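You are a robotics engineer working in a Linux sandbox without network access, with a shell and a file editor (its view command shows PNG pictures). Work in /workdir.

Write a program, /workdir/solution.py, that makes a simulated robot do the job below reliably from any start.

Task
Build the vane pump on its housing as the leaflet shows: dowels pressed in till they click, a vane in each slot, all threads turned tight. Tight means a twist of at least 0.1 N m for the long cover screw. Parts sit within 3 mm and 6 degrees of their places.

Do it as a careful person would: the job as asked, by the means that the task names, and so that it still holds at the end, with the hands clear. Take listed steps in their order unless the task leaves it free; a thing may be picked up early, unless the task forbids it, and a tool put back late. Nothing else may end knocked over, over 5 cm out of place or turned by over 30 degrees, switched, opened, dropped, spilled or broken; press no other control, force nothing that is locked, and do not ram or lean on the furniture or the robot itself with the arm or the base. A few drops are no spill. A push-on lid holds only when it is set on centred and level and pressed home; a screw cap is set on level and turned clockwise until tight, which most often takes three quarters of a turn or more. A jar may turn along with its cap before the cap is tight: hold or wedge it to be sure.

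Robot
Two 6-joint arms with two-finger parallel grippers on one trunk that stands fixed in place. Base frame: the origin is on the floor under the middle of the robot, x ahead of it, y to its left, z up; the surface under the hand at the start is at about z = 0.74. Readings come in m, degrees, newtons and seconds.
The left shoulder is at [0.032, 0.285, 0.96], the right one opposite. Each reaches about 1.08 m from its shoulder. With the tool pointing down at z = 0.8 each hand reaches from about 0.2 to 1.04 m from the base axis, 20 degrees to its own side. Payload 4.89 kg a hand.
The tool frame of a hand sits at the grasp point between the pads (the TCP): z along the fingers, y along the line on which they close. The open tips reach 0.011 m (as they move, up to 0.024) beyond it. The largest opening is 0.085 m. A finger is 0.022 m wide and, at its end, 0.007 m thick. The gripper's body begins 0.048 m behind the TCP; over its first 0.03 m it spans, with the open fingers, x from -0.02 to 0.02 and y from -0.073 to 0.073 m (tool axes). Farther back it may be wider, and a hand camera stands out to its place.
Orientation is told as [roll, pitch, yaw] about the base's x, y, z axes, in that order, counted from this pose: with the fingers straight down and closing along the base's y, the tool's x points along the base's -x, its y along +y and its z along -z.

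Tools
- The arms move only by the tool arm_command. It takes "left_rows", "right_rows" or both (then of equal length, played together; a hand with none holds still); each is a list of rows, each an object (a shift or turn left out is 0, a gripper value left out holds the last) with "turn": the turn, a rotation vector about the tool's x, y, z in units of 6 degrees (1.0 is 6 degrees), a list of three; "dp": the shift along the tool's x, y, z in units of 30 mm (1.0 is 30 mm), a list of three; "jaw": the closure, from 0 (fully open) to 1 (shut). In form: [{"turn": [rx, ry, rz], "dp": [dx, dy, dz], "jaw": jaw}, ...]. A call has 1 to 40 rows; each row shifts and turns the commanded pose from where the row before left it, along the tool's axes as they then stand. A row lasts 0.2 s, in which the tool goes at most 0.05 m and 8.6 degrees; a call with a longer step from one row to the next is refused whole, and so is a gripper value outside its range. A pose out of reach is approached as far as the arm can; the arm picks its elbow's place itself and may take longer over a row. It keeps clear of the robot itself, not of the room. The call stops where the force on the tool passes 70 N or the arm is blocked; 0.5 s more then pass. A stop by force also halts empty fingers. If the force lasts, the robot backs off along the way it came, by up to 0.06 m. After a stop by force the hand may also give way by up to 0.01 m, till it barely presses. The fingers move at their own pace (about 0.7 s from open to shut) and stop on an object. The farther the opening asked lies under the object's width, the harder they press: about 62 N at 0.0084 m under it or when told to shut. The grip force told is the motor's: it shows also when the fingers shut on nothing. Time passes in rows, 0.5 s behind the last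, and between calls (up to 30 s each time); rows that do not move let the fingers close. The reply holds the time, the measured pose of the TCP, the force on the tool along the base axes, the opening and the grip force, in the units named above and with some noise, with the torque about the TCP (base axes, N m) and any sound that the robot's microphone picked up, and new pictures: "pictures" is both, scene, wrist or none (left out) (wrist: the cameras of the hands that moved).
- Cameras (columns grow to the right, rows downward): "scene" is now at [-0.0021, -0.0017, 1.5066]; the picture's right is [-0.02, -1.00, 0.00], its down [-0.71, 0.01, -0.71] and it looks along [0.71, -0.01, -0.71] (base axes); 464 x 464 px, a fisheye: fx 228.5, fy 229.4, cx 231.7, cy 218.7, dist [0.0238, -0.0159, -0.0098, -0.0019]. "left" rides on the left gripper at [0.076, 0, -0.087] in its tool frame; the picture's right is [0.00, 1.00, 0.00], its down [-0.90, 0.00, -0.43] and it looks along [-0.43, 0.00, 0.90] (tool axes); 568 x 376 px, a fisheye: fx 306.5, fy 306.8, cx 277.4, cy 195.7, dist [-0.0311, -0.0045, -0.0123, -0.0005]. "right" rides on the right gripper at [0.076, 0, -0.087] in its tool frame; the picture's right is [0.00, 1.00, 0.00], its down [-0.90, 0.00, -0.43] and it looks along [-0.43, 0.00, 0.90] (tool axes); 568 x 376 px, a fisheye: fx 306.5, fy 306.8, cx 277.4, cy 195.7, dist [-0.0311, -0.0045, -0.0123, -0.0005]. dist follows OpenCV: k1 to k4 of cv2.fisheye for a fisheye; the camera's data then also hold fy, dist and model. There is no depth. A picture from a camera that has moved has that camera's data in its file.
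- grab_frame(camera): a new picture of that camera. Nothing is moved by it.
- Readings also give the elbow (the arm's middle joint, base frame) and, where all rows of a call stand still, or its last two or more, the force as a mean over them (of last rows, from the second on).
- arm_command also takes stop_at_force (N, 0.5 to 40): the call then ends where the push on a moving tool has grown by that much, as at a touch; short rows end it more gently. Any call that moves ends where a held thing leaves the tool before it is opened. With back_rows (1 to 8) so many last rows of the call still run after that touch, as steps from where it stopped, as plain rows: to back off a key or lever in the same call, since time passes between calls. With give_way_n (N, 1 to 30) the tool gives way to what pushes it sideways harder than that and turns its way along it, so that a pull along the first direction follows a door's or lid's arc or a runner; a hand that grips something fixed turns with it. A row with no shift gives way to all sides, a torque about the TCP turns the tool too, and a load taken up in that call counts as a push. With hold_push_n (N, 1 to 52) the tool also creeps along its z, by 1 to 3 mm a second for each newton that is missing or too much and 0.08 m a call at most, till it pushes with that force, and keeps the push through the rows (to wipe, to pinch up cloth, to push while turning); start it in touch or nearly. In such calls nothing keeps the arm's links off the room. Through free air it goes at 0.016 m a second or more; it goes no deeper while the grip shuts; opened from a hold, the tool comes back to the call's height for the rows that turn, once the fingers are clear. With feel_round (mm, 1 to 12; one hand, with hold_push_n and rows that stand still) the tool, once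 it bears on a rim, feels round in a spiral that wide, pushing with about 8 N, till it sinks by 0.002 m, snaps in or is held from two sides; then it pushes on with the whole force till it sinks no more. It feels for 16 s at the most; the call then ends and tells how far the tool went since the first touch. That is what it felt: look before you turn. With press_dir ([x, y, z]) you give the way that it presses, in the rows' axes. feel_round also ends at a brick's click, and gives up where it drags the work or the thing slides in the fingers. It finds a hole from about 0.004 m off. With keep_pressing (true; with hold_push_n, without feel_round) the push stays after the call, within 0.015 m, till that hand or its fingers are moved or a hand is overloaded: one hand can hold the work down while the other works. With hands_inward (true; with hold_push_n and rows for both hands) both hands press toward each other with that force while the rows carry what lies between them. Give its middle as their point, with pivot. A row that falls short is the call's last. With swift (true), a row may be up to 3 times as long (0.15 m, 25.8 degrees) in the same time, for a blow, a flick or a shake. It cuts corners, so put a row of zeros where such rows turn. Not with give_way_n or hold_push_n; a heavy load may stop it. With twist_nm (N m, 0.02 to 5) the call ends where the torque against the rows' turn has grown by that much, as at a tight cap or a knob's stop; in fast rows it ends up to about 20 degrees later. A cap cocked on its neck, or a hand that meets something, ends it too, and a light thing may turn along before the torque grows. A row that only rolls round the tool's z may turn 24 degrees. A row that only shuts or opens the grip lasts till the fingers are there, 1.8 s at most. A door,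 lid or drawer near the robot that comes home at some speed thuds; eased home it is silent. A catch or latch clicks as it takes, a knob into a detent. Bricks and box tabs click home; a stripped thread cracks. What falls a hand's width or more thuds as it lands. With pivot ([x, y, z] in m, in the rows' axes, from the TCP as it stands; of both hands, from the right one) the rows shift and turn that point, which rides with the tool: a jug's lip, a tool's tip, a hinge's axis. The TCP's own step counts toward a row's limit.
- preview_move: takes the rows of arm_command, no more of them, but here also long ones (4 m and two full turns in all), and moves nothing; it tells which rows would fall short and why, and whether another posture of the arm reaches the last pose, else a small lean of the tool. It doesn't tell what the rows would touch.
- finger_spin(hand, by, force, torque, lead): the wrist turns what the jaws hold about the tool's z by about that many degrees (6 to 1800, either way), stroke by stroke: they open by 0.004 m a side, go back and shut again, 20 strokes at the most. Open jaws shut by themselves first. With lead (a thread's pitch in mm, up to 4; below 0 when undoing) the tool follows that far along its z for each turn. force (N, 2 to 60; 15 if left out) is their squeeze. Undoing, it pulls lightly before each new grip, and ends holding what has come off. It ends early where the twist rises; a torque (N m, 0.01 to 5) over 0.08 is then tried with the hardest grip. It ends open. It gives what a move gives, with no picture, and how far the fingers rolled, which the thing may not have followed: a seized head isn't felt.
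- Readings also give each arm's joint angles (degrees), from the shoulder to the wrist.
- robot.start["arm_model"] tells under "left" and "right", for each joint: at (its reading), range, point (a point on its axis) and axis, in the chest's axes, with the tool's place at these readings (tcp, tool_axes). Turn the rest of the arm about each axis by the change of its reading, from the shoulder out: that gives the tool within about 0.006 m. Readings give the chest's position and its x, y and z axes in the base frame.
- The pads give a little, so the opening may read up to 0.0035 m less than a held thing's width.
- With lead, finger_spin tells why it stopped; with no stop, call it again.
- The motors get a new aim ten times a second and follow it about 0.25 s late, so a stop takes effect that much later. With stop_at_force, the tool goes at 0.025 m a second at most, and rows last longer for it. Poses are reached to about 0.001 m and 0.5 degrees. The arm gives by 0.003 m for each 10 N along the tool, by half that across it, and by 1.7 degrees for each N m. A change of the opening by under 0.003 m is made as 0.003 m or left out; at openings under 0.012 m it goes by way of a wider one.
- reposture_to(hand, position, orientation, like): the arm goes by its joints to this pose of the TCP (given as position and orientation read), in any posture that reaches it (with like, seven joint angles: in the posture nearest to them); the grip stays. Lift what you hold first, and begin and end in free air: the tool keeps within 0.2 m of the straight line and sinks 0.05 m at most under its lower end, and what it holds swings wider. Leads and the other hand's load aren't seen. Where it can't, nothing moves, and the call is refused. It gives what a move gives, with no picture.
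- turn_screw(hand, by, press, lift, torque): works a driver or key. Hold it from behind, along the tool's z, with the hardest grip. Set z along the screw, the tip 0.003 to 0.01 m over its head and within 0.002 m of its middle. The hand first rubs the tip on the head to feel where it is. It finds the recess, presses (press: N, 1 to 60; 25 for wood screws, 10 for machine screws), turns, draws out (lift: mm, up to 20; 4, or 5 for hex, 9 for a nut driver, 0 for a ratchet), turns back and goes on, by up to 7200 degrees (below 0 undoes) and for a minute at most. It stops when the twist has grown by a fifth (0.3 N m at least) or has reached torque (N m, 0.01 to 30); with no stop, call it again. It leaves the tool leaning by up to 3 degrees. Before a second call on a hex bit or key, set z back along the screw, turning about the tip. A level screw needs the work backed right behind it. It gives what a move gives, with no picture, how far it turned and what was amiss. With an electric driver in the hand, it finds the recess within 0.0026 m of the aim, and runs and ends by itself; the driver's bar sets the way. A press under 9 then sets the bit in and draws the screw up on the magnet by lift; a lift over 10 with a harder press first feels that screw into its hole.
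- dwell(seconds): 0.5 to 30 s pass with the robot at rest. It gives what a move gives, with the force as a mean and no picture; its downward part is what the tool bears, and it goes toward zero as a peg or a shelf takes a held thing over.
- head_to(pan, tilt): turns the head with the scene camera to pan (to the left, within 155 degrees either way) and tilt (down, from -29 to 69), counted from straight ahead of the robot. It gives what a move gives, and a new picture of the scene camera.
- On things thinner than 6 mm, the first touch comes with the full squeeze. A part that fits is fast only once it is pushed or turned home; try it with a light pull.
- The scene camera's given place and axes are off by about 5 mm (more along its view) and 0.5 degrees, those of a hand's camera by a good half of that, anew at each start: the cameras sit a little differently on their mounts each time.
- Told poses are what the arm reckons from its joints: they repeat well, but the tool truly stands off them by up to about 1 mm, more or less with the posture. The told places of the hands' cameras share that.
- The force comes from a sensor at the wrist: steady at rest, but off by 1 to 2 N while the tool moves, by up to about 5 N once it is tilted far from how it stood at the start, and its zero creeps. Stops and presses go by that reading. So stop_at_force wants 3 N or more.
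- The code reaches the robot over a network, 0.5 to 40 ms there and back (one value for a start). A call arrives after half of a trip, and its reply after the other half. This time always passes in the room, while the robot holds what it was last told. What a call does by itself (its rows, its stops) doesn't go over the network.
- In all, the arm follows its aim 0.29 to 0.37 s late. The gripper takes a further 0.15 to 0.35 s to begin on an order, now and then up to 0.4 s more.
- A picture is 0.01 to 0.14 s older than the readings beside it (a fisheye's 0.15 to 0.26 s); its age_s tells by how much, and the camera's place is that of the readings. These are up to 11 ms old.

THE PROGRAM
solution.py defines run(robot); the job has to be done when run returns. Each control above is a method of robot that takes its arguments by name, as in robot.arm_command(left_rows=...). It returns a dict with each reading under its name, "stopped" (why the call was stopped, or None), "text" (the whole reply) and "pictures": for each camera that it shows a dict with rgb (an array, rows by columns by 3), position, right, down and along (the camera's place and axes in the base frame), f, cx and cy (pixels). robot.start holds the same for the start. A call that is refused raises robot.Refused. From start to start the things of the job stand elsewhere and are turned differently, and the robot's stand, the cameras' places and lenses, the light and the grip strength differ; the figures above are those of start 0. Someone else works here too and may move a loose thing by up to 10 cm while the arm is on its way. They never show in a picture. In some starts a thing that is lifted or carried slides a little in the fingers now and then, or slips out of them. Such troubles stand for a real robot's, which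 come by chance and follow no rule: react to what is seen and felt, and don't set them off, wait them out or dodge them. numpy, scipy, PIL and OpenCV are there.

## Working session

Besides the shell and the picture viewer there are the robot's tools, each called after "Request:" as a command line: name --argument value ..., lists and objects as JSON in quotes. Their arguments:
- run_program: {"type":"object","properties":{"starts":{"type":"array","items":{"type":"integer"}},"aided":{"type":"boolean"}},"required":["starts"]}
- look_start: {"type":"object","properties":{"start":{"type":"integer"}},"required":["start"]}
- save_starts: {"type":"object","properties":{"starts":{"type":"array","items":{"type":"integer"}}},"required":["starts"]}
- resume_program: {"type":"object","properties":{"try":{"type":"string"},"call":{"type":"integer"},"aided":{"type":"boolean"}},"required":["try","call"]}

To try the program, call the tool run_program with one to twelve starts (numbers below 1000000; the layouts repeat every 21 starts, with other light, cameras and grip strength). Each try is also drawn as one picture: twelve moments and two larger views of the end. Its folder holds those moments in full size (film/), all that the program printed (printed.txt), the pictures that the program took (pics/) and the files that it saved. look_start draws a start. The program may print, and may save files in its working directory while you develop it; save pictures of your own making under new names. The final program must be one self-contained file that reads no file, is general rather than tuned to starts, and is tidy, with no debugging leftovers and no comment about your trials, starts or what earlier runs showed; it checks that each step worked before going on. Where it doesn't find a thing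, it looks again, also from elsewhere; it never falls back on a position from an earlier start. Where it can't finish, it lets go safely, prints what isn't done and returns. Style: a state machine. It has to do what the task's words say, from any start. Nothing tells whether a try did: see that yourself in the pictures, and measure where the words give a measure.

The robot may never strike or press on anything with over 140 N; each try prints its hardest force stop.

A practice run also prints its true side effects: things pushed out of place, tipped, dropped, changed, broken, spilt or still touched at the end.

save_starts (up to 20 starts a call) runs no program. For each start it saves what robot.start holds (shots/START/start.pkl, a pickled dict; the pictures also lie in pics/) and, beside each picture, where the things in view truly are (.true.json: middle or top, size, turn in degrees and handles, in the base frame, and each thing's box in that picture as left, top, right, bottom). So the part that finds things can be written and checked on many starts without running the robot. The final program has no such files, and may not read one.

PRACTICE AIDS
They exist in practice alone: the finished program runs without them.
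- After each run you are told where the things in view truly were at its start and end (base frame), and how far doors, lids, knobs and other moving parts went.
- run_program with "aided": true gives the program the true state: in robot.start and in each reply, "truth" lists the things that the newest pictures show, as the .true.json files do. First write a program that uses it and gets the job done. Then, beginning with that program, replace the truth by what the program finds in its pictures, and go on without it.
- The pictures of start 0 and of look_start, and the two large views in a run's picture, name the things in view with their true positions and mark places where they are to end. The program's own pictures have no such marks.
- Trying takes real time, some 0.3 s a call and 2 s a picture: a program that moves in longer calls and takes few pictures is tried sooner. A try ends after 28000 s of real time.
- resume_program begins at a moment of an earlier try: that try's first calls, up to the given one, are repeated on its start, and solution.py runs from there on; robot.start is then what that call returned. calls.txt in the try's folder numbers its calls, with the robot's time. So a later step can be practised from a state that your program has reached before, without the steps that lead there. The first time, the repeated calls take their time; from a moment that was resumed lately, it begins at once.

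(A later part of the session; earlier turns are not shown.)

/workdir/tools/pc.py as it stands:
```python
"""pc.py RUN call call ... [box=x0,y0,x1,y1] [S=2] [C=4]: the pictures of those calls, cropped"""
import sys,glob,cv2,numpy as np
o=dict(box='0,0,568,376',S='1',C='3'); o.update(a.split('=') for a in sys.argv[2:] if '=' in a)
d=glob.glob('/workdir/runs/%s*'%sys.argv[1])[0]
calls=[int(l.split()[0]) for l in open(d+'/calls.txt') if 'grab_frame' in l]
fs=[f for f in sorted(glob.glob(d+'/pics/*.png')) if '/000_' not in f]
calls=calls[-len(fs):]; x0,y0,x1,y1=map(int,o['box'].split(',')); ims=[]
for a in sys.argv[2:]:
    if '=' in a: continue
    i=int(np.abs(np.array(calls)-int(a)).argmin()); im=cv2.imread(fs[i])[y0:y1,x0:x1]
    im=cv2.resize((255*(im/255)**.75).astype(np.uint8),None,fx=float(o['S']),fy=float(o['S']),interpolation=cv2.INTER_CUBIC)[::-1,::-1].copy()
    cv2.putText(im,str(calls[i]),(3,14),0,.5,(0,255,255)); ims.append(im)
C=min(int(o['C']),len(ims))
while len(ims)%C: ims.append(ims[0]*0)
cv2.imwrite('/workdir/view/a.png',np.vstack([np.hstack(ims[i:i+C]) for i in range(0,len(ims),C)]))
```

```bash
cd /workdir; cat src/e_bench.py src/f_finding.py
```

```text
# --------------------------------------------------------------------------------------------------- the bench

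BENCH_X, BENCH_Y = (590.0, 1190.0), (-640.0, 640.0)  # where things are searched for
TALLEST = TABLE + 280.0  # anything unknown on the bench is taken to be this high
LOOSE = (HOUSING, SEAL, PLATE, RING, ROTOR, COVER)
RACKS = (DOWEL_RACK, VANE_RACK, SCREW_RACK)
STOCK = {  # what each rack holds, and where
    DOWEL_RACK: (DOWEL, [pose(x, 0, 13) for x in (-46, -12)]),
    VANE_RACK: (VANE, [pose(x, y, 4, 90) for y in (20, -20) for x in (40, 0, -40)]),
    SCREW_RACK: (SCREW, [pose(x, 0, 4) for x in (20, -20)]),
    STAND: (DRIVER, [pose(0, 0, 6)]),
}


@dataclass(eq=False)
class Thing:
    shape: Shape
    pose: np.ndarray
    host: "Thing" = None  # the rack or the housing that it belongs in now, if any
    seat: np.ndarray = None  # its pose in the host's frame
    hold: "Hold" = None  # how it was last taken
    grip: np.ndarray = None  # the tool's pose in its frame, while it is held
    girth: float = 0.0  # the opening that was read when it was gripped
    fast: bool = False  # pressed home or turned tight
    strayed: bool = False  # it is not known where or how it lies
    misses: int = 0  # how often in a row it was not where it was thought to be
    searches: int = 0  # how often it has been searched for since it was last held

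    @property
    def stands(self):
        return self.grip is None and not self.strayed and (self.host is None or self.host.stands)

    def boxes(self):
        return [box.at(self.pose) for box in self.shape.solids]

    def stray(self):
        self.grip, self.host, self.strayed, self.misses = None, None, True, 0

    def missed(self, how):
        """The setback for not meeting the thing where it was thought to be. The second time it counts as strayed."""
        self.misses += 1
        if (self.misses > 1 or self.shape.tilt) and self.shape not in (HOUSING, *STOCK):
            self.stray()
        return Setback(f"the {self.shape.name} {how}")

    def take_as(self, shape):
        """Describes the held thing by another of its lies."""
        change = self.shape.lie @ inverse(shape.lie)
        self.shape, self.pose, self.grip = shape, self.pose @ change, inverse(change) @ self.grip


class Bench:
    """What is known to stand on the bench, and how far a hand keeps off it."""
    CELL = 5.0

    def __init__(self):
        self.things = []
        self.grid = plan_grid((450.0, 1350.0), (-800.0, 800.0), TABLE, self.CELL)
        self.room = np.full(self.grid.shape[:2], 1000.0)  # the distance to the nearest unknown thing
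        self.top = np.ones(self.grid.shape[:2])  # the distance to the nearest place that is not bench top

    def all(self, shape):
        return [thing for thing in self.things if thing.shape is shape]

    def one(self, shape):
        return next(iter(self.all(shape)), None)

    def riders(self, thing):
        return [other for other in self.things if other.host is thing and other.grip is None]

    def vacancies(self, shape):
        """The rack that holds that kind of thing, if any, and its free seats."""
        for rack in self.things:
            kind, seats = STOCK.get(rack.shape, (None, []))
            if kind is shape:
                return rack, [seat for seat in seats if all(apart(seat, rider.seat) > 5 for rider in self.riders(rack))]
        return None, []

    def shift(self, thing, m):
        """Notes a standing thing's new pose; what stands in it goes along."""
        thing.pose, thing.strayed = m, False
        for rider in self.riders(thing):
            rider.pose = m @ rider.seat

    def boxes(self, ignore=()):
        return [box for thing in self.things if thing.stands and thing not in ignore for box in thing.boxes()]

    def chart(self, groups):
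        """Marks as taken whatever is neither the top's own colour nor a known thing."""
        known = [box.grown(9) for box in self.boxes()]
        bare, other, hidden = (np.zeros(self.grid.shape[:2], bool) for _ in range(3))
        for views in groups:
            colour = top_colour(views)
            for view in views:
                image, seen = view.plan(self.grid)
                behind = np.any([box.hides(view.frame[:3, 3], self.grid) for box in known], 0)
                bare |= seen & ~behind & is_top(image, colour)
                other |= seen & ~behind & ~is_top(image, colour)
                hidden |= seen & behind
        top = (bare | hidden & ~other).astype(np.uint8)
        top = cv2.morphologyEx(cv2.morphologyEx(top, cv2.MORPH_OPEN, np.ones((3, 3))), cv2.MORPH_CLOSE, np.ones((4, 4)))
        _, labels, stats, _ = cv2.connectedComponentsWithStats(top)
        top = (labels == 1 + stats[1:, cv2.CC_STAT_AREA].argmax()).astype(np.uint8)
        if any(thing.strayed for thing in self.things):  # it shows as a small hole in the top
            _, labels, stats, _ = cv2.connectedComponentsWithStats(1 - top)
            top[stats[labels, cv2.CC_STAT_AREA] < 300] = 1
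        between_sides = (np.cumsum(top, 1) > 0) & (np.cumsum(top[:, ::-1], 1)[:, ::-1] > 0)
        far = self.grid[..., 0] > 1000
        taken = (top == 0) & (np.cumsum(top, 0) > 12) & (between_sides | far)
        taken = cv2.morphologyEx(taken.astype(np.uint8), cv2.MORPH_OPEN, np.ones((4, 4)))
        self.room = self.CELL * cv2.distanceTransform(1 - taken, cv2.DIST_L2, 5)
        self.top = self.CELL * cv2.distanceTransform(top, cv2.DIST_L2, 5)

    def rule_out(self, m, radius):
        """Nothing is to be put down round that place till the next chart."""
        self.top = np.minimum(self.top, np.linalg.norm(self.grid[..., :2] - m[:2, 3], axis=-1) - radius)

    def cells(self, points):
        index = np.round((points[..., :2] - self.grid[0, 0, :2]) / self.CELL).astype(int)
        return tuple(np.clip(index[..., i], 0, self.room.shape[i] - 1) for i in (0, 1))

    def spots(self, shape, candidates, ignore=()):
        """Those of the poses in which the shape would stand free on the top, each with the room round it."""
        boxes = self.boxes([*ignore, *(rider for thing in ignore for rider in self.riders(thing))])
        room = np.min([self.top] + [box.distance(self.grid + (0, 0, box.frame[2, 3] - TABLE)) for box in boxes], 0)
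        points = np.unique(np.vstack([box.lattice(12.0) for box in shape.solids]).round() * (1, 1, 0), axis=0)
        spots = [(float(room[self.cells(carry(m, points))].min()), m) for m in candidates]
        return [spot for spot in spots if spot[0] > 8]

    def clearance(self, balls, ignore=(), floor=TABLE):
        centres, radii = balls[:, :3] + (0, 0, 1.2), balls[:, 3]  # fingertips may skim what a thing lies on
        unknown = np.hypot(self.room[self.cells(centres)], np.maximum(centres[:, 2] - TALLEST, 0))
        gaps = [unknown - 5, centres[:, 2] - floor] + [box.distance(centres) for box in self.boxes(ignore)]
        return float((np.min(gaps, 0) - radii).min())

    def allows(self, arm, way, opening, ignore=(), margin=0.0, load=(), floor=TABLE):
        """Whether the arm can take all these poses without touching anything; `load` are more balls on the tool."""
        hand = np.vstack([hand_balls(opening), *load])
        balls = []
        for tool in way:
            posture = arm.posture(tool)
            if not posture.possible:
                return False
            balls += [posture.balls, np.c_[carry(tool, hand[:, :3]), hand[:, 3]]]
        return not balls or self.clearance(np.vstack(balls), ignore, floor) > margin + 10 * (not arm.calibrated)

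    def route(self, arm, goal, opening):
        """The stops of a clear way to the pose, or None."""
        start, load = arm.aim, []
        if arm.held:
            points = np.vstack([box.at(inverse(arm.held.grip)).lattice(12.0) for box in arm.held.shape.solids])
            load = [np.c_[points, np.zeros(len(points))]]

        def over(m, height, draw_in):
            toward = np.array([60.0, 420.0 * arm.side, m[2, 3]]) - m[:3, 3]
            return shifted(m, draw_in * toward / size(toward) + (0, 0, max(height - m[2, 3], 0)))

        routes = [[goal]] + [[over(start, height, a), over(goal, height, b), goal]
                             for a, b in ((0, 0), (0, 60), (60, 0), (60, 60), (150, 150))
                             for height in (TABLE + 130, TABLE + 190, TABLE + 270, TABLE + 340)]
        for stops in routes:
            way = [m for a, b in zip([start] + stops, stops) for m in arm.between(a, b, 12.0, 6.0)]
            inner = [m for m in way if min(size(m[:3, 3] - end[:3, 3]) for end in (start, goal)) > 30]
            middle = [m for m in way if min(apart(m, end) for end in (start, goal)) > 90]
            if (self.allows(arm, way, opening, margin=-1.0, load=load)
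                    and self.allows(arm, inner, opening, margin=10.0, load=load)
                    and self.allows(arm, middle, opening, load=load, floor=TABLE + 58)):
                return [b for a, b in zip([start] + stops, stops) if b is goal or size(step_between(a, b)) > 1]
        return None


# ------------------------------------------------------------------------------------------------ finding things

def hues(colours):
    """The shares of red and of blue, counted from grey."""
    return colours[..., ::2] / (colours.sum(-1, keepdims=True) + 1) - 1 / 3


def top_colour(views):
    """The colour of the bench top, which fills most of the middle of the work area."""
    grid = plan_grid((680.0, 1000.0), (-400.0, 400.0), TABLE, 5.0)
    shown = np.vstack([image[seen] for image, seen in (view.plan(grid) for view in views)])
    return np.median(shown if len(shown) > 500 else views[0].rgb.reshape(-1, 3), 0)


def is_top(colours, top, tolerance=0.7):
    alike = np.linalg.norm(hues(colours) - hues(top), axis=-1) < tolerance * size(hues(top)) + 0.01
    return alike & (colours.sum(-1) > 0.5 * top.sum())


def stands_alone(views, shape, m, top):
    """Near 1 if the bench top shows all round the shape's footprint and nowhere under it."""
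    foot = shape.solids[0]
    (a, b), turns = foot.half[:2], np.linspace(0, 2 * np.pi, 40, endpoint=False)
    rim = np.stack([np.cos(turns), np.sin(turns)], 1)
    rim /= ((rim ** 6).sum(1) ** (1 / 6))[:, None]
    shares = []
    for half, z in (((0.75 * a, 0.75 * b), foot.frame[2, 3] + foot.half[2]), ((a + 16, b + 16), 0.0)):
        points = carry(m, np.c_[rim * half, np.full(len(rim), z)])
        seen = np.array([view.sees(points, [box.at(m) for box in shape.solids] if z == 0 else ()) for view in views])
        bare = np.array([is_top(view.colours(view.pixels(points)), top) for view in views]) & seen
        shares.append((bare.any(0) if z == 0 else bare.sum(0) > seen.sum(0) / 2).sum() / max(seen.any(0).sum(), 1))
    return (1 - 0.5 * shares[0]) * shares[1]


def find_stand(views):
    """The stand is found by the driver in it, the one thing over the bench that is far bluer than the top."""
    blue = max(2 * hues(top_colour(views))[1], 0.11)
    votes = 0.0
    for height in (160, 185, 210):
        grid = plan_grid(BENCH_X, BENCH_Y, TABLE + height, 4.0)
        for image, seen in (view.plan(grid) for view in views):
            votes = votes + seen * np.where((hues(image)[..., 1] > blue) & (image.mean(-1) > 45), 1.0, -1.0)
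    votes = cv2.blur(votes, (11, 11))
    x, y, _ = grid[np.unravel_index(votes.argmax(), votes.shape)]
    stands = search(views, STAND, (x - 15, x + 15), (y - 15, y + 15), count=1) if votes.max() > 1.2 else []
    trace(f"   driver votes {votes.max():.1f} at {x:.0f} {y:.0f} {[round(s[0], 2) for s in stands]}")  # dev
    return {STAND: pose(*m[:3, 3], wrapped(yaw_of(m), 180)) for _, m in stands}


def recognise(groups, shapes, xs=BENCH_X, ys=BENCH_Y):
    """Gives each shape the likeliest place, no two the same. `groups` holds the views, a list for each camera."""
    sites, best = [], {}
    for views in groups:
        top = top_colour(views)
        eyes = [view.frame[1, 3] for view in views]
        near = max(ys[0], min(eyes) - 200), min(ys[1], max(eyes) + 200)
        for row, shape in enumerate(shapes):
            for score, guess in search(views, shape, xs, near, count=5):
                score *= 0.3 + 0.7 * stands_alone(views, shape, guess, top)
                site = next((i for i, other in enumerate(sites) if apart(other, guess) < 30), len(sites))
                if site == len(sites):
                    sites.append(guess)
                if score > best.get((row, site), (0.0,))[0]:
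                    best[row, site] = score, guess, views
    scores = np.zeros((len(shapes), len(sites) + len(shapes)))
    for at, (score, _, _) in best.items():
        scores[at] = score
    found = {}
    for at in zip(*linear_sum_assignment(scores, maximize=True)):
        trace(f"   {shapes[at[0]].name}: {scores[at]:.2f} of {np.round(np.sort(scores[at[0]])[::-1][:3], 2)}")  # dev
        if scores[at] > 0.25:
            shape, (_, guess, views) = shapes[at[0]], best[at]
            m = fit(views, shape, guess, play=(5, 5, 3, 0.05, 0.05, 5), reaches=(2, 1.5)).pose
            found[shape] = pose(*m[:2, 3], TABLE, yaw_of(m))
    return found


def with_socket_ahead(views, rack):
    """The dowel rack's pose, turned so that its wide, dark socket lies on the +x side."""
    def brightness(m):
        point = carry(m, [(32, 0, 23)])
        return np.mean([view.colours(view.pixels(point)) for view in views if view.sees(point)[0]] or [0])

    return min(turned_alike(DOWEL_RACK, rack), key=brightness)


def slot_is_empty(view, m):
    """Whether shade or the bronze plate shows where the grey top of a vane of that pose should be."""
    colours = view.colours(view.pixels(carry(m, [(x, 0, 20) for x in range(-4, 5)])))
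    trace(f"   slot {np.round(-np.diff(hues(colours)).max(), 2)} {np.round(-np.diff(hues(colours)).min(), 2)} {colours.mean(1).min():.0f} seen {view.sees(carry(m, [(x, 0, 20) for x in range(-4, 5)])).mean():.1f}")  # dev
    return np.mean((hues(colours) @ (1, -1) > 0.18) | (colours.mean(1) < 30)) > 0.7


DOUBT_IN_RACK, DOUBT_ON_TOP = 0.12, 0.21  # taken off the support where other edges may pass for the thing's own


def patches(views, xs, ys, bench):
    """Flat boxes round the places in that area where the views do not show the bare top, the largest first."""
    cell = 1.5
    grid = plan_grid(xs, ys, TABLE + 3, cell)
    votes = np.zeros(grid.shape[:2])
    for view in views:
        image, seen = view.plan(grid)
        votes += seen * np.where(is_top(image, top_colour([view]), 0.35), -1.0, 1.0)
    covered = ((votes > 0) & (bench.top[bench.cells(grid)] > 20)).astype(np.uint8)
    covered = cv2.morphologyEx(cv2.morphologyEx(covered, cv2.MORPH_OPEN, np.ones((2, 2))), cv2.MORPH_CLOSE, np.ones((5, 5)))
    stats = cv2.connectedComponentsWithStats(covered)[2][1:]
    return [Box.spanning(xs[0] + cell * np.array([i, i + rows]), ys[0] + cell * np.array([j, j + columns]), (0.0, TABLE))
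            for j, i, columns, rows, area in sorted(stats, key=lambda entry: -entry[4])[:20] if area > 10]


def lies_free(views, shape, m):
    """The share of the ground just round the shape that shows the bare top."""
    boxes, reach = [box.at(m) for box in shape.solids], (-shape.radius - 15, shape.radius + 15)
    points = carry(m, plan_grid(reach, reach, 0.0, 3.0)).reshape(-1, 3)
    points = points[np.abs(np.min([box.distance(points) for box in boxes], 0) - 9) < 4]
    seen = np.array([view.sees(points, boxes) for view in views])
    bare = np.array([is_top(view.colours(view.pixels(points)), top_colour([view])) for view in views]) & seen
    return (bare.any(0).sum() + 1) / (seen.any(0).sum() + 1)


def shoulder_step(views, m):
    """How clearly a dowel that lies so gets thinner where its stub should begin."""
    sides = [carry(m, plan_grid(xs, (-4.5, 4.6), 4.5, 0.5)) for xs in ((-17.0, -14.4), (-11.5, -8.9))]
    steps = [np.abs(np.subtract(*(view.colours(view.pixels(side)).mean(0) for side in sides))).mean()
             for view in views if view.sees(np.vstack(sides)).all()]
    return np.mean(steps or [5.2])


def leaning_dowel(views, mouth):
    """The best match of a dowel that leans out of the hole with that mouth."""
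    stub, play = pose(-11.0), (1, 1, 1, 0.05, 5, 10)
    matches = [fit(views, DOWEL_LEANING, mouth @ pose(yaw=yaw) @ inverse(stub), play, (4, 3, 2, 1.5), pivot=stub)
               for yaw in range(0, 360, 20)]
    match = max(matches, key=lambda match: match.support)
    match.support -= DOUBT_IN_RACK
    match.score = 0  # dev
    return match


def likely_lies(views, kind, xs, ys, bench):
    """How a stray thing may rest in that area, on the bench, on another thing or back in its rack: (match, shape),
    the best first."""
    boxes = bench.boxes()
    views = [view.screened([box.grown(np.array([2.0, 2.0, -0.5])) for box in boxes]) for view in views]
    unshaded = [view.unshaded() for view in views]
    grounds = [patch.grown(np.array([8.0, 8.0, 0.0])) for patch in patches(views, xs, ys, bench)]
    grounds += [box for box in boxes if box.half[:2].min() > 12]
    found, middle = [], pose(np.mean(xs), np.mean(ys))
    rack, seats = bench.vacancies(kind)
    for seat in seats:
        if apart(rack.pose @ seat, middle) < np.ptp(ys) / 2:
            found.append((fit(views, kind, rack.pose @ seat, (1, 1, 0.3, 0.05, 0.05, 2), (3, 2, 1.5)), kind))
            found[-1][0].support -= DOUBT_IN_RACK
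            found[-1][0].score = 0  # dev
            if kind is DOWEL:
                found.append((leaning_dowel(views, raised(rack.pose @ seat, 10)), DOWEL_LEANING))
    for ground, shape in itertools.product(grounds, lies_of(kind)):
        corners = ground.lattice(1e4)
        low, high = np.maximum(corners.min(0)[:2], (xs[0], ys[0])), np.minimum(corners.max(0)[:2], (xs[1], ys[1]))
        if (high - low).min() < 3:
            continue

        def possible(points):
            return np.all([box.distance(points + (0, 0, 1.5)) > 1 for box in boxes], 0) & (ground.distance(points) < 1)

        height = corners[:, 2].max()
        on_thing = height > TABLE + 1
        shown = views if on_thing else {DOWEL_LYING: unshaded, SCREW_LYING: views + unshaded}.get(shape, views)
        for score, guess in search(shown, shape, *zip(low, high), height, np.clip(shape.radius / 18, 0.7, 1.5), 2, possible):
            turns, reaches = range(0, 360, 180 if shape.period == 360 else 360), (4, 3, 2, 1.5)
            if kind is ROTOR and shape.tilt and np.ptp(ys) < 50:  # from above it is too round to tell which way it fell
                turns, reaches = range(0, 360, 15), (8, 6, *reaches)
            for turn in turns:
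                match = fit(shown, shape, guess @ pose(yaw=turn), (3, 3, 0.3, 0.05, 0.05, 6), reaches)
                if shape is DOWEL_LYING:
                    match.pose = max(match.pose, match.pose @ pose(yaw=180), key=lambda m: shoulder_step(unshaded, m))
                if on_thing:
                    match.support -= DOUBT_ON_TOP
                elif match.support > 0.3:
                    match.support *= min(lies_free(views, shape, match.pose) / 0.85, 1.0)
                match.score = score  # dev
                found.append((match, shape))
    return sorted((entry for entry in found if entry[0].seen > 0.3), key=lambda entry: -entry[0].support)
```

```bash
cd /workdir; python tools/pc.py 053_start47 236 246 248 250 box=100,60,468,376 S=1.5 C=2; awk '$1>=226 && $1<=252' runs/053_start47/log.txt | cut -c1-200 | head -30; echo; awk '$1>=106 && $1<=124' runs/053_start42/log.txt | cut -c1-170; echo; awk '$1>=122 && $1<=140' runs/053_start43/log.txt | cut -c1-170
```

```text
 229 #116    pump [-0.05 -0.3   0.12] sup 0.98 seen 0.86
 229 #116 == set_ring  t=437 cpu=38
 229 #116    plan left take (852.5 23.6 763.9 y-77.1 l0.0) put (728.9 -20.2 805.9 y-91.0 l0.0)
 231 #117    locate cam ring (851.8 23.8 740.2 y103.4 l0.0) moved [0.35 0.69 0.56] sup 1.00 seen 1.00
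 233 #118    locate cam ring (851.9 24.0 740.2 y103.4 l0.0) moved [ 0.19 -0.14 -0.  ] sup 1.00 seen 1.00
 233 #118    settle 0 miss 0.36 [-0.32  0.06 -1.03 -0.2  -0.    0.11]
 235 #118    gripped cam ring opening 58.1 47.6 N off [-0.25 -0.   -1.33 -0.   -0.    0.  ] F [0.7 0.8 0.8]
 237 #118       [arm_command] stopped in row 5 (left hand): the held thing left the tool; the commanded pose is now the measured one 
 237 #118 !! set_ring: the cam ring has left the fingers
 237 #118 == recover  t=447 cpu=38
 237 #118 == find_stray  t=447 cpu=38
 244 #128       lies 1: 0 (792 -5 740 y85) 0.89; 0 (730 -28 782 y85) 0.12; 0 (907 -232 751 y-1) 0.11 truth []
 250 #129       lies 2: 0 (792 -5 740 y85) 0.64 truth []
 250 #129    FOUND cam ring 0.0 [791.9  -4.6 750.1] yaw 85 host None truth []
 250 #129 == set_ring  t=476 cpu=40
 250 #129 !! set_ring: the cam ring is out of reach
 250 #129 == recover  t=476 cpu=41
 250 #129 == survey  t=476 cpu=41

 106 #57  == press_seal  t=221 cpu=31
 108 #58     pump [-0.35 -0.87 -0.21] sup 0.88 seen 0.96
 110 #58     settle 0 miss 0.22 [ 0.3   0.1   0.    0.1  -0.2   0.04]
 111 #58     tips over [-0.19  0.28  0.  ] [-0.3  0.6  0.9]
 114 #58     settle 0 miss 0.59 [ 0.37  0.29 -0.3  -0.3   0.1   0.03]
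 115 #58     tips over [0.07 0.47 6.1 ] [-0.2  0.7  1.3]
 116 #58        [arm_command] stopped in row 4 (left hand): the force on the tool passed its limit at 70 N (the readings are from after the stop); the commanded pose is n
 117 #58     tips over [ 0.27  0.87 -0.5 ] [0.  0.4 3. ]
 118 #58  == set_dowel  t=241 cpu=31
 118 #58     plan left take (870.2 325.0 792.6 y11.2 l0.0) put (697.9 -86.4 807.6 y-35.3 l0.0)
 120 #59     locate dowel rack (869.6 370.6 740.2 y90.1 l0.0) moved [-0.38 -0.28 -1.13] sup 1.00 seen 0.96
 122 #60     locate dowel (870.0 324.6 753.0 y90.1 l0.0) moved [-0.02 -0.38  0.  ] sup 1.00 seen 0.86
 123 #60     settle 0 miss 0.43 [-0.52  0.   -0.02  0.    0.2  -0.03]

 122 #58  == set_dowel  t=248 cpu=32
 122 #58     plan left take (869.8 274.8 792.6 y8.8 l0.0) put (707.7 -17.3 807.6 y-20.9 l0.0)
 124 #59     locate dowel rack (870.1 319.8 740.2 y89.8 l0.0) moved [-1.02  0.57  1.01] sup 1.00 seen 0.96
 126 #60     locate dowel (870.3 273.6 753.0 y89.8 l0.0) moved [-0.16 -0.33  0.  ] sup 1.00 seen 0.86
 127 #60     settle 0 miss 0.52 [-0.42  0.13 -0.02  0.   -0.2   0.21]
 129 #60     gripped dowel opening 8.2 49.8 N off [-0.35  0.   -0.92  0.   -0.2   0.  ] F [ 0.1 -0.2 -0.1]
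 132 #61     pump [0.53 0.8  0.07] sup 0.91 seen 0.96
 132 #68     in hand dowel -0.7 0.36 of [0.6 0.  0.  0.  0.  0.  0. ]
 134 #75     in hand dowel 9.8 0.42 of [0.   0.   0.   0.   0.   0.24 0.  ]
 139 #75  !! set_dowel: the dowel has shifted in the fingers
 139 #75  == recover  t=282 cpu=32
 139 #75  == find_stray  t=282 cpu=32
```

View /workdir/view/a.png

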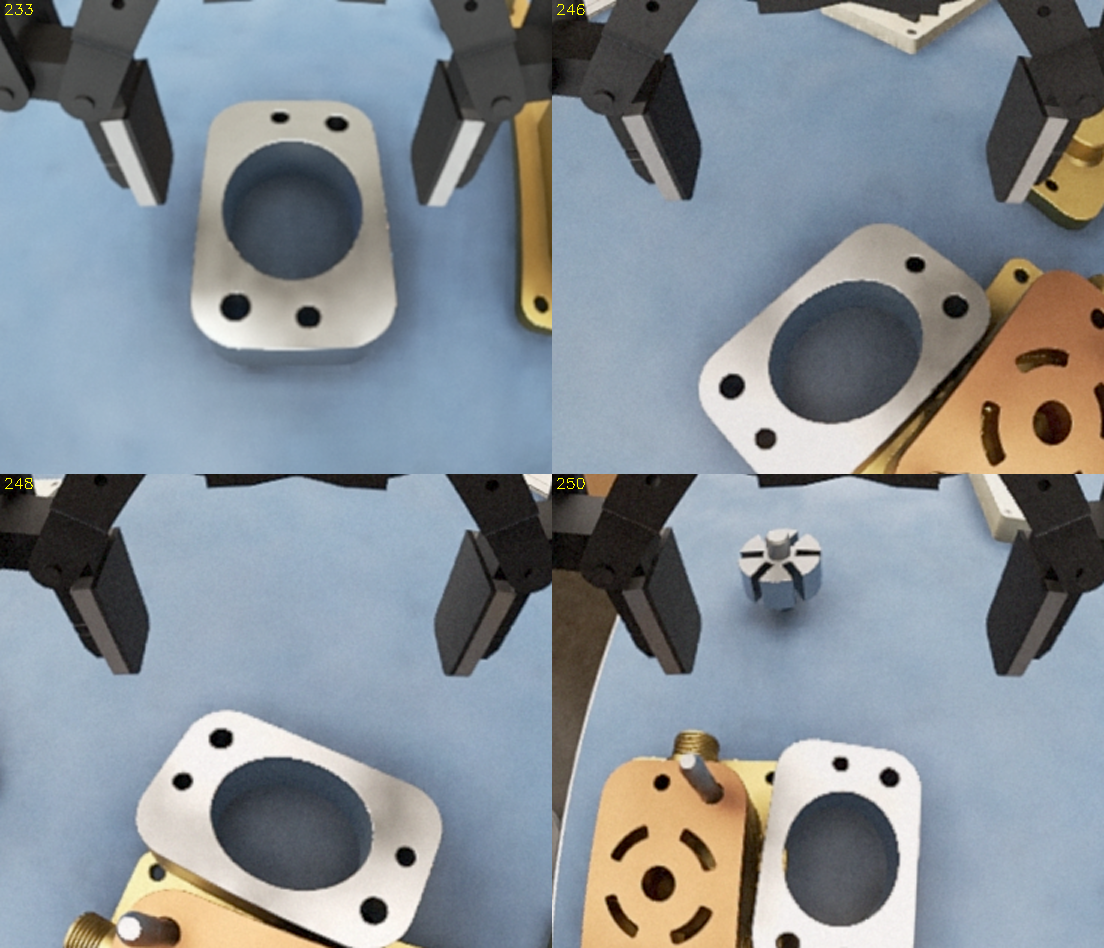

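```bash
cd /workdir; cat runs/0[3-5]*/printed.txt | grep -E 'has left the|shifted' | sed -E 's/^[a-z_]+: //' | sort | uniq -c | sort -rn; for d in runs/0{47,48,49,51,53}_*; do echo "$(basename $d): $(grep -E 'has left|shifted' $d/printed.txt | sed -E 's/^([a-z_]+): .*/\1/' | tr '\n' ' ')"; done | grep -v ': $'; python tools/pc.py 053_start43 126 132 134 145 box=140,60,430,376 S=1.1 C=4
```

```text
     33 the vane has left the fingers
     14 the dowel has left the fingers
     10 the screw has left the fingers
      8 the rotor has left the fingers
      7 the lip seal has left the fingers
      5 the cam ring has left the fingers
      3 the housing has left the fingers
      3 the cover has left the fingers
      2 the screw has shifted in the fingers
      2 the port plate has left the fingers
      1 the driver has left the fingers
      1 the dowel has shifted in the fingers
047_start1: set_vane set_vane set_cover set_cover set_screw set_screw 
047_start10: set_rotor set_vane set_vane set_vane set_screw 
047_start14: set_ring set_vane set_vane set_screw 
047_start17: set_dowel find_stray 
047_start4: set_dowel set_rotor set_vane set_screw set_screw 
047_start7: set_rotor set_vane set_vane set_vane set_screw set_screw 
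049_start25: set_dowel set_dowel 
049_start28: set_rotor set_vane 
049_start35: set_vane stand_up 
049_start38: set_dowel set_vane set_vane stand_up 
051_start20: move_housing set_screw 
053_start42: set_vane set_vane 
053_start43: set_dowel 
053_start47: set_ring 
```

View /workdir/view/a.png

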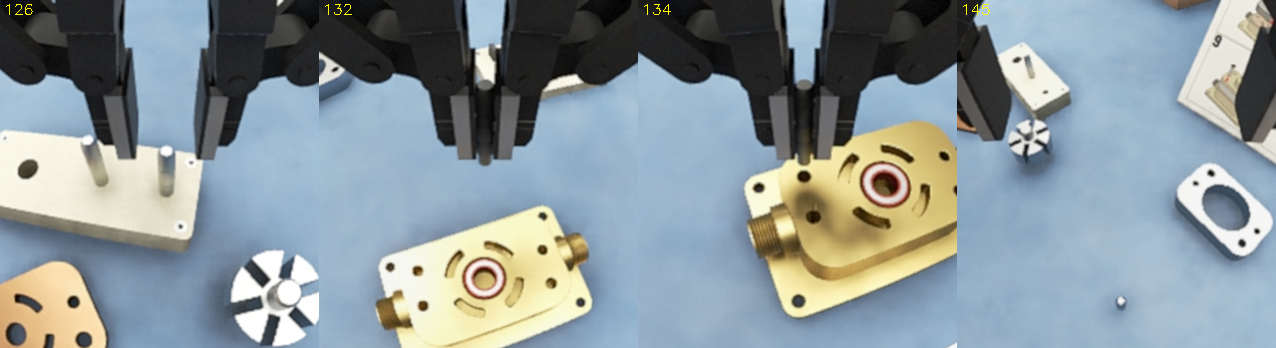

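```bash
cd /workdir; for d in runs/0{47,48,49,51,53}_*; do echo "$(basename $d): $(awk '/== press_seal/{f=1;next} /==/{f=0} f' $d/log.txt | grep -E 'tips over|heard|stopped' | sed -E 's/.*tips over \[ *[-0-9.]+ +[-0-9.]+ +([-0-9.]+) *\].*/\1/; s/.*heard: (.{0,12}).*/H:\1/; s/.*passed its limit at ([0-9]+).*/STOP\1/' | tr '\n' ' ')"; done; grep -h 'driver has left' -l runs/0*/printed.txt
```

```text
047_start1: 0.1 4.8 -0.5 
047_start10: 0.2 6.4 STOP70 -0.5 
047_start14: 0.1 5. -0.5 
047_start17: -0.5 5.3 -0.3 
047_start4: -0.2 6.6 -0.1 
047_start7: -0.5 5.8 -0.3 
048_start17: 
049_start20: 
049_start25: 0. -0.4 
049_start28: -0.1 5.7 -0.1 
049_start31: 0. 5.5 -0.2 
049_start32: 0. 5. -0.4 
049_start35: 0.3 5.9 -0.5 
049_start36: 0. 5.3 -0.4 
049_start38: -0.1 4.3 -0.7 
051_start20: -0.1 5.8 -0.3 
051_start41: -0.1 6.4 -0.1 
053_start42: 0. 6.1 STOP70 -0.5 
053_start43: 0. 5. -0.3 
053_start44: -0.2 6. -0.3 
053_start45: -0.1 -0.2 
053_start46: 0.2 5.7 -0.5 
053_start47: 0.1 6. -0.2 
053_start48: 0.1 5.6 -0.6 
053_start49: 0.1 6.2 -0.4 
runs/046_start30/printed.txt
```

```bash
cd /workdir; sed -n '60,231p' src/c_vision.py; sed -n '52,158p' src/b_shapes.py; ls dev; cat dev/p.py
```

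```text
        return colours.reshape(*uv.shape[:-1], 3).clip(0)

    def plan(self, grid):
        """The picture laid onto a grid of points, and which of them it shows."""
        coarse = self.sees(grid[::3, ::3]).astype(np.uint8)
        seen = cv2.resize(cv2.erode(coarse, np.ones((3, 3))), grid.shape[1::-1], interpolation=cv2.INTER_NEAREST)
        return self.colours(self.pixels(grid)), seen > 0

    def trace(self, edges, reach):
        """Looks across each edge point for the strongest step of colour: its pixel, the normal, found or not."""
        uv = self.pixels(edges[:, :3])
        along = self.pixels(edges[:, :3] + 0.1 * edges[:, 3:]) - uv
        along /= np.linalg.norm(along, axis=1, keepdims=True) + 1e-9
        normal = np.stack([-along[:, 1], along[:, 0]], 1)
        offsets = np.arange(-reach - 1, reach + 1.01, 0.25)
        across = uv[:, None] + offsets[:, None] * normal[:, None]
        profile = sum(self.colours(across + side * along[:, None]) for side in (-0.7, 0.0, 0.7)) / 3
        step = np.linalg.norm(profile[:, 6:] - profile[:, :-6], axis=2)
        offsets = offsets[3:-3]
        best = np.argmax(step[:, 1:-1] * (1 - 0.3 * (offsets[1:-1] / reach) ** 2), 1) + 1
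        before, peak, after = (step[np.arange(len(best)), best + i] for i in (-1, 0, 1))
        found = (peak >= 0.98 * np.maximum(before, after)) & (peak > 18) & (best > 1) & (best < len(offsets) - 2)
        fine = np.clip(0.5 * (before - after) / np.minimum(before - 2 * peak + after, -1e-6), -1, 1)
        return uv + (offsets[best] + 0.25 * fine)[:, None] * normal, normal, found


@dataclass
class Match:
    pose: np.ndarray
    support: float  # the share of the edge points in view that the pictures confirm
    seen: float  # the share of the edge points that the best picture has in view


ON_TABLE = (30.0, 30.0, 0.3, 0.05, 0.05, 30.0)  # how far a fit may move a thing along and about its axes
MOUNT_PLAY = np.array([3.0, 3.0, 4.0, 0.4, 0.4, 0.4])


def fit(views, shape, guess, play=ON_TABLE, reaches=(5, 3, 2, 1.5), boxes=(), pivot=np.eye(4), calibrate=False):
    """Moves the shape about `pivot` till its edges lie on the pictures'; with `calibrate`, the camera's mount too."""
    mount = views[0].mount
    spread = np.concatenate([play, MOUNT_PLAY] if calibrate else [play])
    unknown = np.concatenate([np.zeros(6), mount])[:len(spread)]
    start, back = guess @ pivot, inverse(pivot)

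    def misses(x, traces):
        m = nudged(start, x[:6]) @ back
        return np.concatenate([
            ((view.pixels(carry(m, points), nudged(view.told, x[6:]) if calibrate else None) - uv) * normal).sum(1)
            for view, points, uv, normal in traces])

    def traced(reach):
        m = nudged(start, unknown[:6]) @ back
        cores = [core.at(m) for core in shape.cores] + list(boxes)
        traces, counts, shares = [], [], [0.0]
        for view in views:
            own = shape.seen_from(carry(inverse(m), view.frame[:3, 3]))
            edges = edges_at(m, own)
            seen = view.sees(edges[:, :3], cores)
            if seen.sum() >= 6:
                uv, normal, found = view.trace(edges[seen], reach)
                traces.append((view, own[seen][found, :3], uv[found], normal[found]))
                counts.append(seen.sum())
                shares.append(seen.mean())
        return traces if sum(len(uv) for _, _, uv, _ in traces) >= 6 else None, sum(counts), max(shares)

    for reach in reaches:
        traces, _, seen = traced(reach)
        if not traces:
            return Match(guess, 0.0, seen)
        miss = misses(unknown, traces)
        slopes = np.stack([(misses(unknown + 0.01 * e, traces) - miss) / 0.01 for e in np.eye(len(spread))], 1)
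        change = np.zeros(len(spread))
        for _ in range(6):
            weight = 1 / (1 + ((miss + slopes @ change) / (0.3 * reach)) ** 2) ** 2
            normal_matrix = slopes.T @ (slopes * weight[:, None]) + np.diag(spread ** -2.0)
            change = -np.linalg.solve(normal_matrix, slopes.T @ (weight * miss) + unknown / spread ** 2)
        unknown = unknown + change
        if calibrate:
            mount[:] = unknown[6:]
    traces, count, seen = traced(2.5)
    m = nudged(start, unknown[:6]) @ back
    if not shape.period:
        m = m @ pose(yaw=-step_between(guess, m)[5])
    return Match(m, (np.abs(misses(unknown, traces)) < 1.6).sum() / count if traces else 0.0, seen)


def plan_grid(xs, ys, z, cell):
    x, y = np.meshgrid(np.arange(*xs, cell), np.arange(*ys, cell), indexing="ij")
    return np.stack([x, y, np.full_like(x, z)], -1)


def edge_field(views, grid):
    """Per grid point, the direction of the edge that the views agree on, as a complex number of twice its angle."""
    total, weights = 0.0, 1e-9
    for view in views:
        image, seen = view.plan(grid)
        gx, gy = (cv2.Scharr(image, cv2.CV_32F, *order) / 32 for order in ((0, 1), (1, 0)))
        doubled = (gx * gx - gy * gy).sum(-1) + 2j * (gx * gy).sum(-1)
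        offset = view.frame[:3, 3] - grid
        weight = seen * (100 * offset[..., 2] / (offset ** 2).sum(-1)) ** 2
        total = total + weight * doubled / (np.abs(doubled) + 200)
        weights = weights + weight
    return (total / weights).astype(np.complex64)


def search(views, shape, xs, ys, base=TABLE, cell=1.5, count=4, possible=None):
    """The likeliest poses of a level shape whose middle lies in the given ranges, each with its score."""
    pad = shape.radius + 5
    level, planes = shape.edges[shape.edges[:, 5] == 0], []
    for z in np.unique(level[:, 2]):
        grid = plan_grid((xs[0] - pad, xs[1] + pad), (ys[0] - pad, ys[1] + pad), base + z, cell)
        padded = [fft.next_fast_len(n) for n in grid.shape[:2]]
        blur = np.exp(-2 * (0.6 * np.pi) ** 2 * np.add.outer(*(fft.fftfreq(n) ** 2 for n in padded)), dtype=np.float32)
        planes.append((level[level[:, 2] == z], blur * fft.fft2(edge_field(views, grid), padded)))
    turns = max(int(np.radians(shape.period) * shape.radius / (2 * cell)), 1)
    best, best_yaw = np.full(padded, -1.0), np.zeros(padded)
    for yaw in np.arange(turns) * shape.period / turns:
        product = 0
        for edges, spectrum in planes:
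            edges = edges_at(pose(yaw=yaw), edges)
            stencil = np.zeros(padded, np.complex64)
            np.add.at(stencil, tuple(np.round(edges[:, :2].T / cell).astype(int)), -(edges[:, 3] + 1j * edges[:, 4]) ** 2)
            product = product + spectrum * fft.fft2(stencil).conj()
        score = fft.ifft2(product).real / len(level)
        best_yaw[score > best] = yaw
        best = np.maximum(best, score)
    best = best[:grid.shape[0], :grid.shape[1]]
    best[(np.abs(grid[..., :2] - [np.mean(xs), np.mean(ys)]) > [np.ptp(xs) / 2, np.ptp(ys) / 2]).any(-1)] = -1
    if possible:
        best[~possible(grid * (1, 1, 0) + (0, 0, base))] = -1
    guesses = []
    while len(guesses) < count and best.max() > 0.1:
        at = np.unravel_index(best.argmax(), best.shape)
        guesses.append((float(best[at]), pose(*grid[at][:2], base, best_yaw[at])))
        best[np.linalg.norm(grid - grid[at], axis=-1) < 0.6 * shape.radius] = -1
    return guesses


def around(m, within):
    return [m[i, 3] + np.array([-within, within]) for i in (0, 1)]


def search_near(views, shape, guess, within):
    """The likeliest pose that close to the guess, turned as little as its symmetry allows."""
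    cell = max(min(size(view.frame[:3, 3] - guess[:3, 3]) for view in views) / 300, shape.radius / 50)
    found = search(views, shape, *around(guess, within), guess[2, 3], cell, 1)
    m = found[0][1] if found else guess
    period = 90.0 if shape is DRIVER else shape.period  # the driver is searched for by the cross on its top
    return pose(*m[:3, 3], yaw_of(guess) + (wrapped(yaw_of(m) - yaw_of(guess), period) if period else 0))


def find_mount(views, shape, guess, boxes):
    """Sets the camera's mount so that all views agree on where the standing shape is, and tells where that is."""
    mount, sights = views[0].mount, []
    for view in views:
        match = fit([view], shape, search_near([view], shape, guess, 14.0), play=(5, 5, 6, 1, 1, 3), boxes=boxes)
        points = shape.edges[::6, :3]
        points = points[view.sees(carry(match.pose, points), boxes)]
        if match.support > 0.6:
            sights.append((view, points, view.pixels(carry(match.pose, points))))
    if len(sights) < 4:
        return Match(guess, 0.0, 0.0)

    def misses(x):
        m = nudged(guess, x[:6])
        return np.concatenate([x / np.concatenate([ON_TABLE, MOUNT_PLAY])] + [
            (view.pixels(carry(m, points), nudged(view.told, x[6:])) - uv).ravel() for view, points, uv in sights])

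    x = least_squares(misses, np.concatenate([np.zeros(6), mount]), loss="soft_l1").x
    mount[:] = x[6:]
    return fit(views, shape, pose(*nudged(guess, x[:6])[:2, 3], guess[2, 3], yaw_of(guess) + x[5]),
               play=(5, 5, 0.1, 0.2, 0.2, 5), reaches=(3, 2, 1.5), boxes=boxes, calibrate=True)
def rotor_face(z):
    sides = [line((9.0, y, z), (20.0, y, z), 1.5) for y in (-2.85, 2.85)]
    return all_round(np.vstack(sides + [arc(0, 0, z, 20.8, 11, 49, spacing=2.0)]), 6)


def cuboid(length, width, top, bottom):
    uprights = [line((x, y, bottom), (x, y, top), 1.5)
                for x in (-length / 2, length / 2) for y in (-width / 2, width / 2)]
    return np.vstack(uprights + [outline(length, width, bottom, 0.3, 1.0)])


@dataclass
class Rod:
    """A cylinder on the z axis of `frame`. Its outline depends on where it is seen from."""
    radius: float
    bottom: float
    top: float
    foot: bool = False  # whether its lower rim stands out
    crown: bool = False  # whether its upper rim does
    frame: np.ndarray = field(default_factory=pose)

    def outline(self, eye):
        x, y, z = carry(inverse(self.frame), eye)
        toward = np.degrees(np.arctan2(y, x))
        spread = np.degrees(np.arccos(min(self.radius / (np.hypot(x, y) + 1e-9), 1.0)))
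        side = line((self.radius, 0, self.bottom), (self.radius, 0, self.top), 2.0)
        edges = [edges_at(pose(yaw=toward + turn), side) for turn in (-spread, spread)]
        for shown, height, facing in ((self.foot, self.bottom, z < self.bottom), (self.crown, self.top, z > self.top)):
            if shown:
                half = 180 if facing else 80
                edges.append(arc(0, 0, height, self.radius, toward - half, toward + half, spacing=max(1.2, self.radius / 7)))
        return edges_at(self.frame, np.vstack(edges))


@dataclass(eq=False)
class Shape:
    name: str
    face: np.ndarray  # the edges in the plane by which it is searched for
    solids: list  # boxes that hold all of it
    period: float = 180.0  # it looks the same after this turn; 0 if it is round
    more: list = field(default_factory=list)  # edges in other planes
    rods: list = field(default_factory=list)
    cores: list = field(default_factory=list)  # boxes inside it that hide some of its own edges

    def __post_init__(self):
        self.edges = np.vstack([self.face] + self.more)
        self.radius = float(np.hypot(self.edges[:, 0], self.edges[:, 1]).max())
        self.height = max(box.lattice(50.0)[:, 2].max() for box in self.solids)
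        self.upright, self.lie, self.tilt = self, np.eye(4), 0.0

    def seen_from(self, eye):
        return np.vstack([self.edges] + [rod.outline(eye) for rod in self.rods])


class Toppled(Shape):
    """A shape that has fallen over by `tilt`, its middle that `high`. Its frame lies on the ground under the middle,
    with x the way it fell; `lie` is the upright shape's pose in that frame."""

    def __init__(self, upright, tilt, high, rods=(), spin=0.0, period=360.0):
        lie = pose(z=high, pitch=tilt) @ pose(z=-upright.height / 2, yaw=spin)
        cores = [core for rod in rods for core in round_core(rod.radius, rod.bottom + 0.3, rod.top)] or upright.cores
        self.lines = [] if rods else [edges_at(lie, upright.edges)]
        self.rods = [replace(rod, frame=lie) for rod in rods]
        cores, above = [core.at(lie) for core in cores], np.array([0.1, 0.1, 2000.0])
        face = self.seen_from(above)
        face = face[(np.abs(face[:, 5]) < 0.85) & ~np.any([core.hides(above, face[:, :3]) for core in cores], 0)]
        step = min(high / 2, 6.0)
        face[:, 2], face[:, 5] = high + step * np.round((face[:, 2] - high) / step), 0.0
        face[:, 3:] /= np.linalg.norm(face[:, 3:], axis=1, keepdims=True)
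        super().__init__(f"toppled {upright.name}", face, [box.at(lie) for box in upright.solids], period, [], self.rods, cores)
        self.upright, self.lie, self.tilt = upright, lie, tilt

    def seen_from(self, eye):
        return np.vstack(self.lines + [rod.outline(eye) for rod in self.rods])


def turned_alike(shape, m):
    """All the poses in which the shape looks the same."""
    return [m @ pose(yaw=yaw) for yaw in np.arange(0, 360, shape.period or 15.0)]


def rounded_core(bottom, top):
    return [block(91, 36, bottom, top - 0.3), block(83, 49, bottom, top - 0.3), block(70, 57, bottom, top - 0.3)]


def round_solid(radius, bottom, top):
    return [block(2 * radius, 1.16 * radius, bottom, top).at(pose(yaw=yaw)) for yaw in (0, 60, 120)]


def round_core(radius, bottom, top):
    return [block(1.8 * radius, 0.8 * radius, bottom, top - 0.3).at(pose(yaw=yaw)) for yaw in (0, 45, 90, 135)]


FLANGE = [outline(124, 80, 7, 8.0, 4.0)] + [arc(x, y, 7, 3.15) for x in (-54, 54) for y in (-32, 32)]
HOUSING = Shape("housing", np.vstack([face(34, 3.15, 2.95, 92, 58), ports(34), arc(0, 0, 34, 12.25)]),
                [block(124, 80, 0, 7), block(92, 58, 0, 34), block(131, 26, 7, 33)], more=FLANGE,
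                cores=rounded_core(7, 34) + [block(131, 24, 8, 31)])
PLATE = Shape("port plate", np.vstack([face(8, 4.3, 3.4), ports(8), arc(0, 0, 8, 6.45)]), [block(92, 58, 0, 8)])
RING = Shape("cam ring", np.vstack([face(20, 4.3, 3.4), arc(0, 0, 20, 26.1, radius_y=21.65)]), [block(92, 58, 0, 20)])
COVER = Shape("cover", face(10, 4.3, 3.4), [block(92, 58, 0, 10), block(30, 30, 0, 24)],
              more=[arc(0, 0, 24, 14.0)], cores=round_core(14, 10, 24))
ROTOR = Shape("rotor", rotor_face(38.7), [block(42, 42, 19, 38.7)] + round_solid(6, 0, 51), period=60.0,
              more=[arc(0, 0, 51, 4.83)], cores=round_core(6, 38.7, 50))
SEAL = Shape("lip seal", np.vstack([arc(0, 0, 8, r, spacing=2.0) for r in (7.0, 10.3)]), [block(24, 24, 0, 8)], period=0.0)
DOWEL = Shape("dowel", arc(0, 0, 46, 2.7, spacing=1.0), round_solid(4, 0, 46), period=0.0,
              rods=[Rod(4.0, 10.0, 44.7, foot=True), Rod(3.0, 0.5, 5.0, foot=True)])
VANE = Shape("vane", outline(12, 5, 20, 0.3, 1.0), [block(12, 5, 0, 20)], more=[cuboid(12, 5, 20, 0)],
base.py
hooks.py
o.py
p.py
p0.py
s1.py
s2.py
stop.py
x0.py
x1.py
x10.py
x11.py
x12.py
x2.py
x3.py
x4.py
x5.py
x6.py
x7.py
x8.py
x9.py
MOST_DROPS=5; CHANCE={HOUSING:.1,SEAL:.35,DOWEL:.25,PLATE:.2,RING:.2,ROTOR:.3,VANE:.2,COVER:.25,SCREW:.5}; SLIDES={}; FUSE=(3,18)
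```

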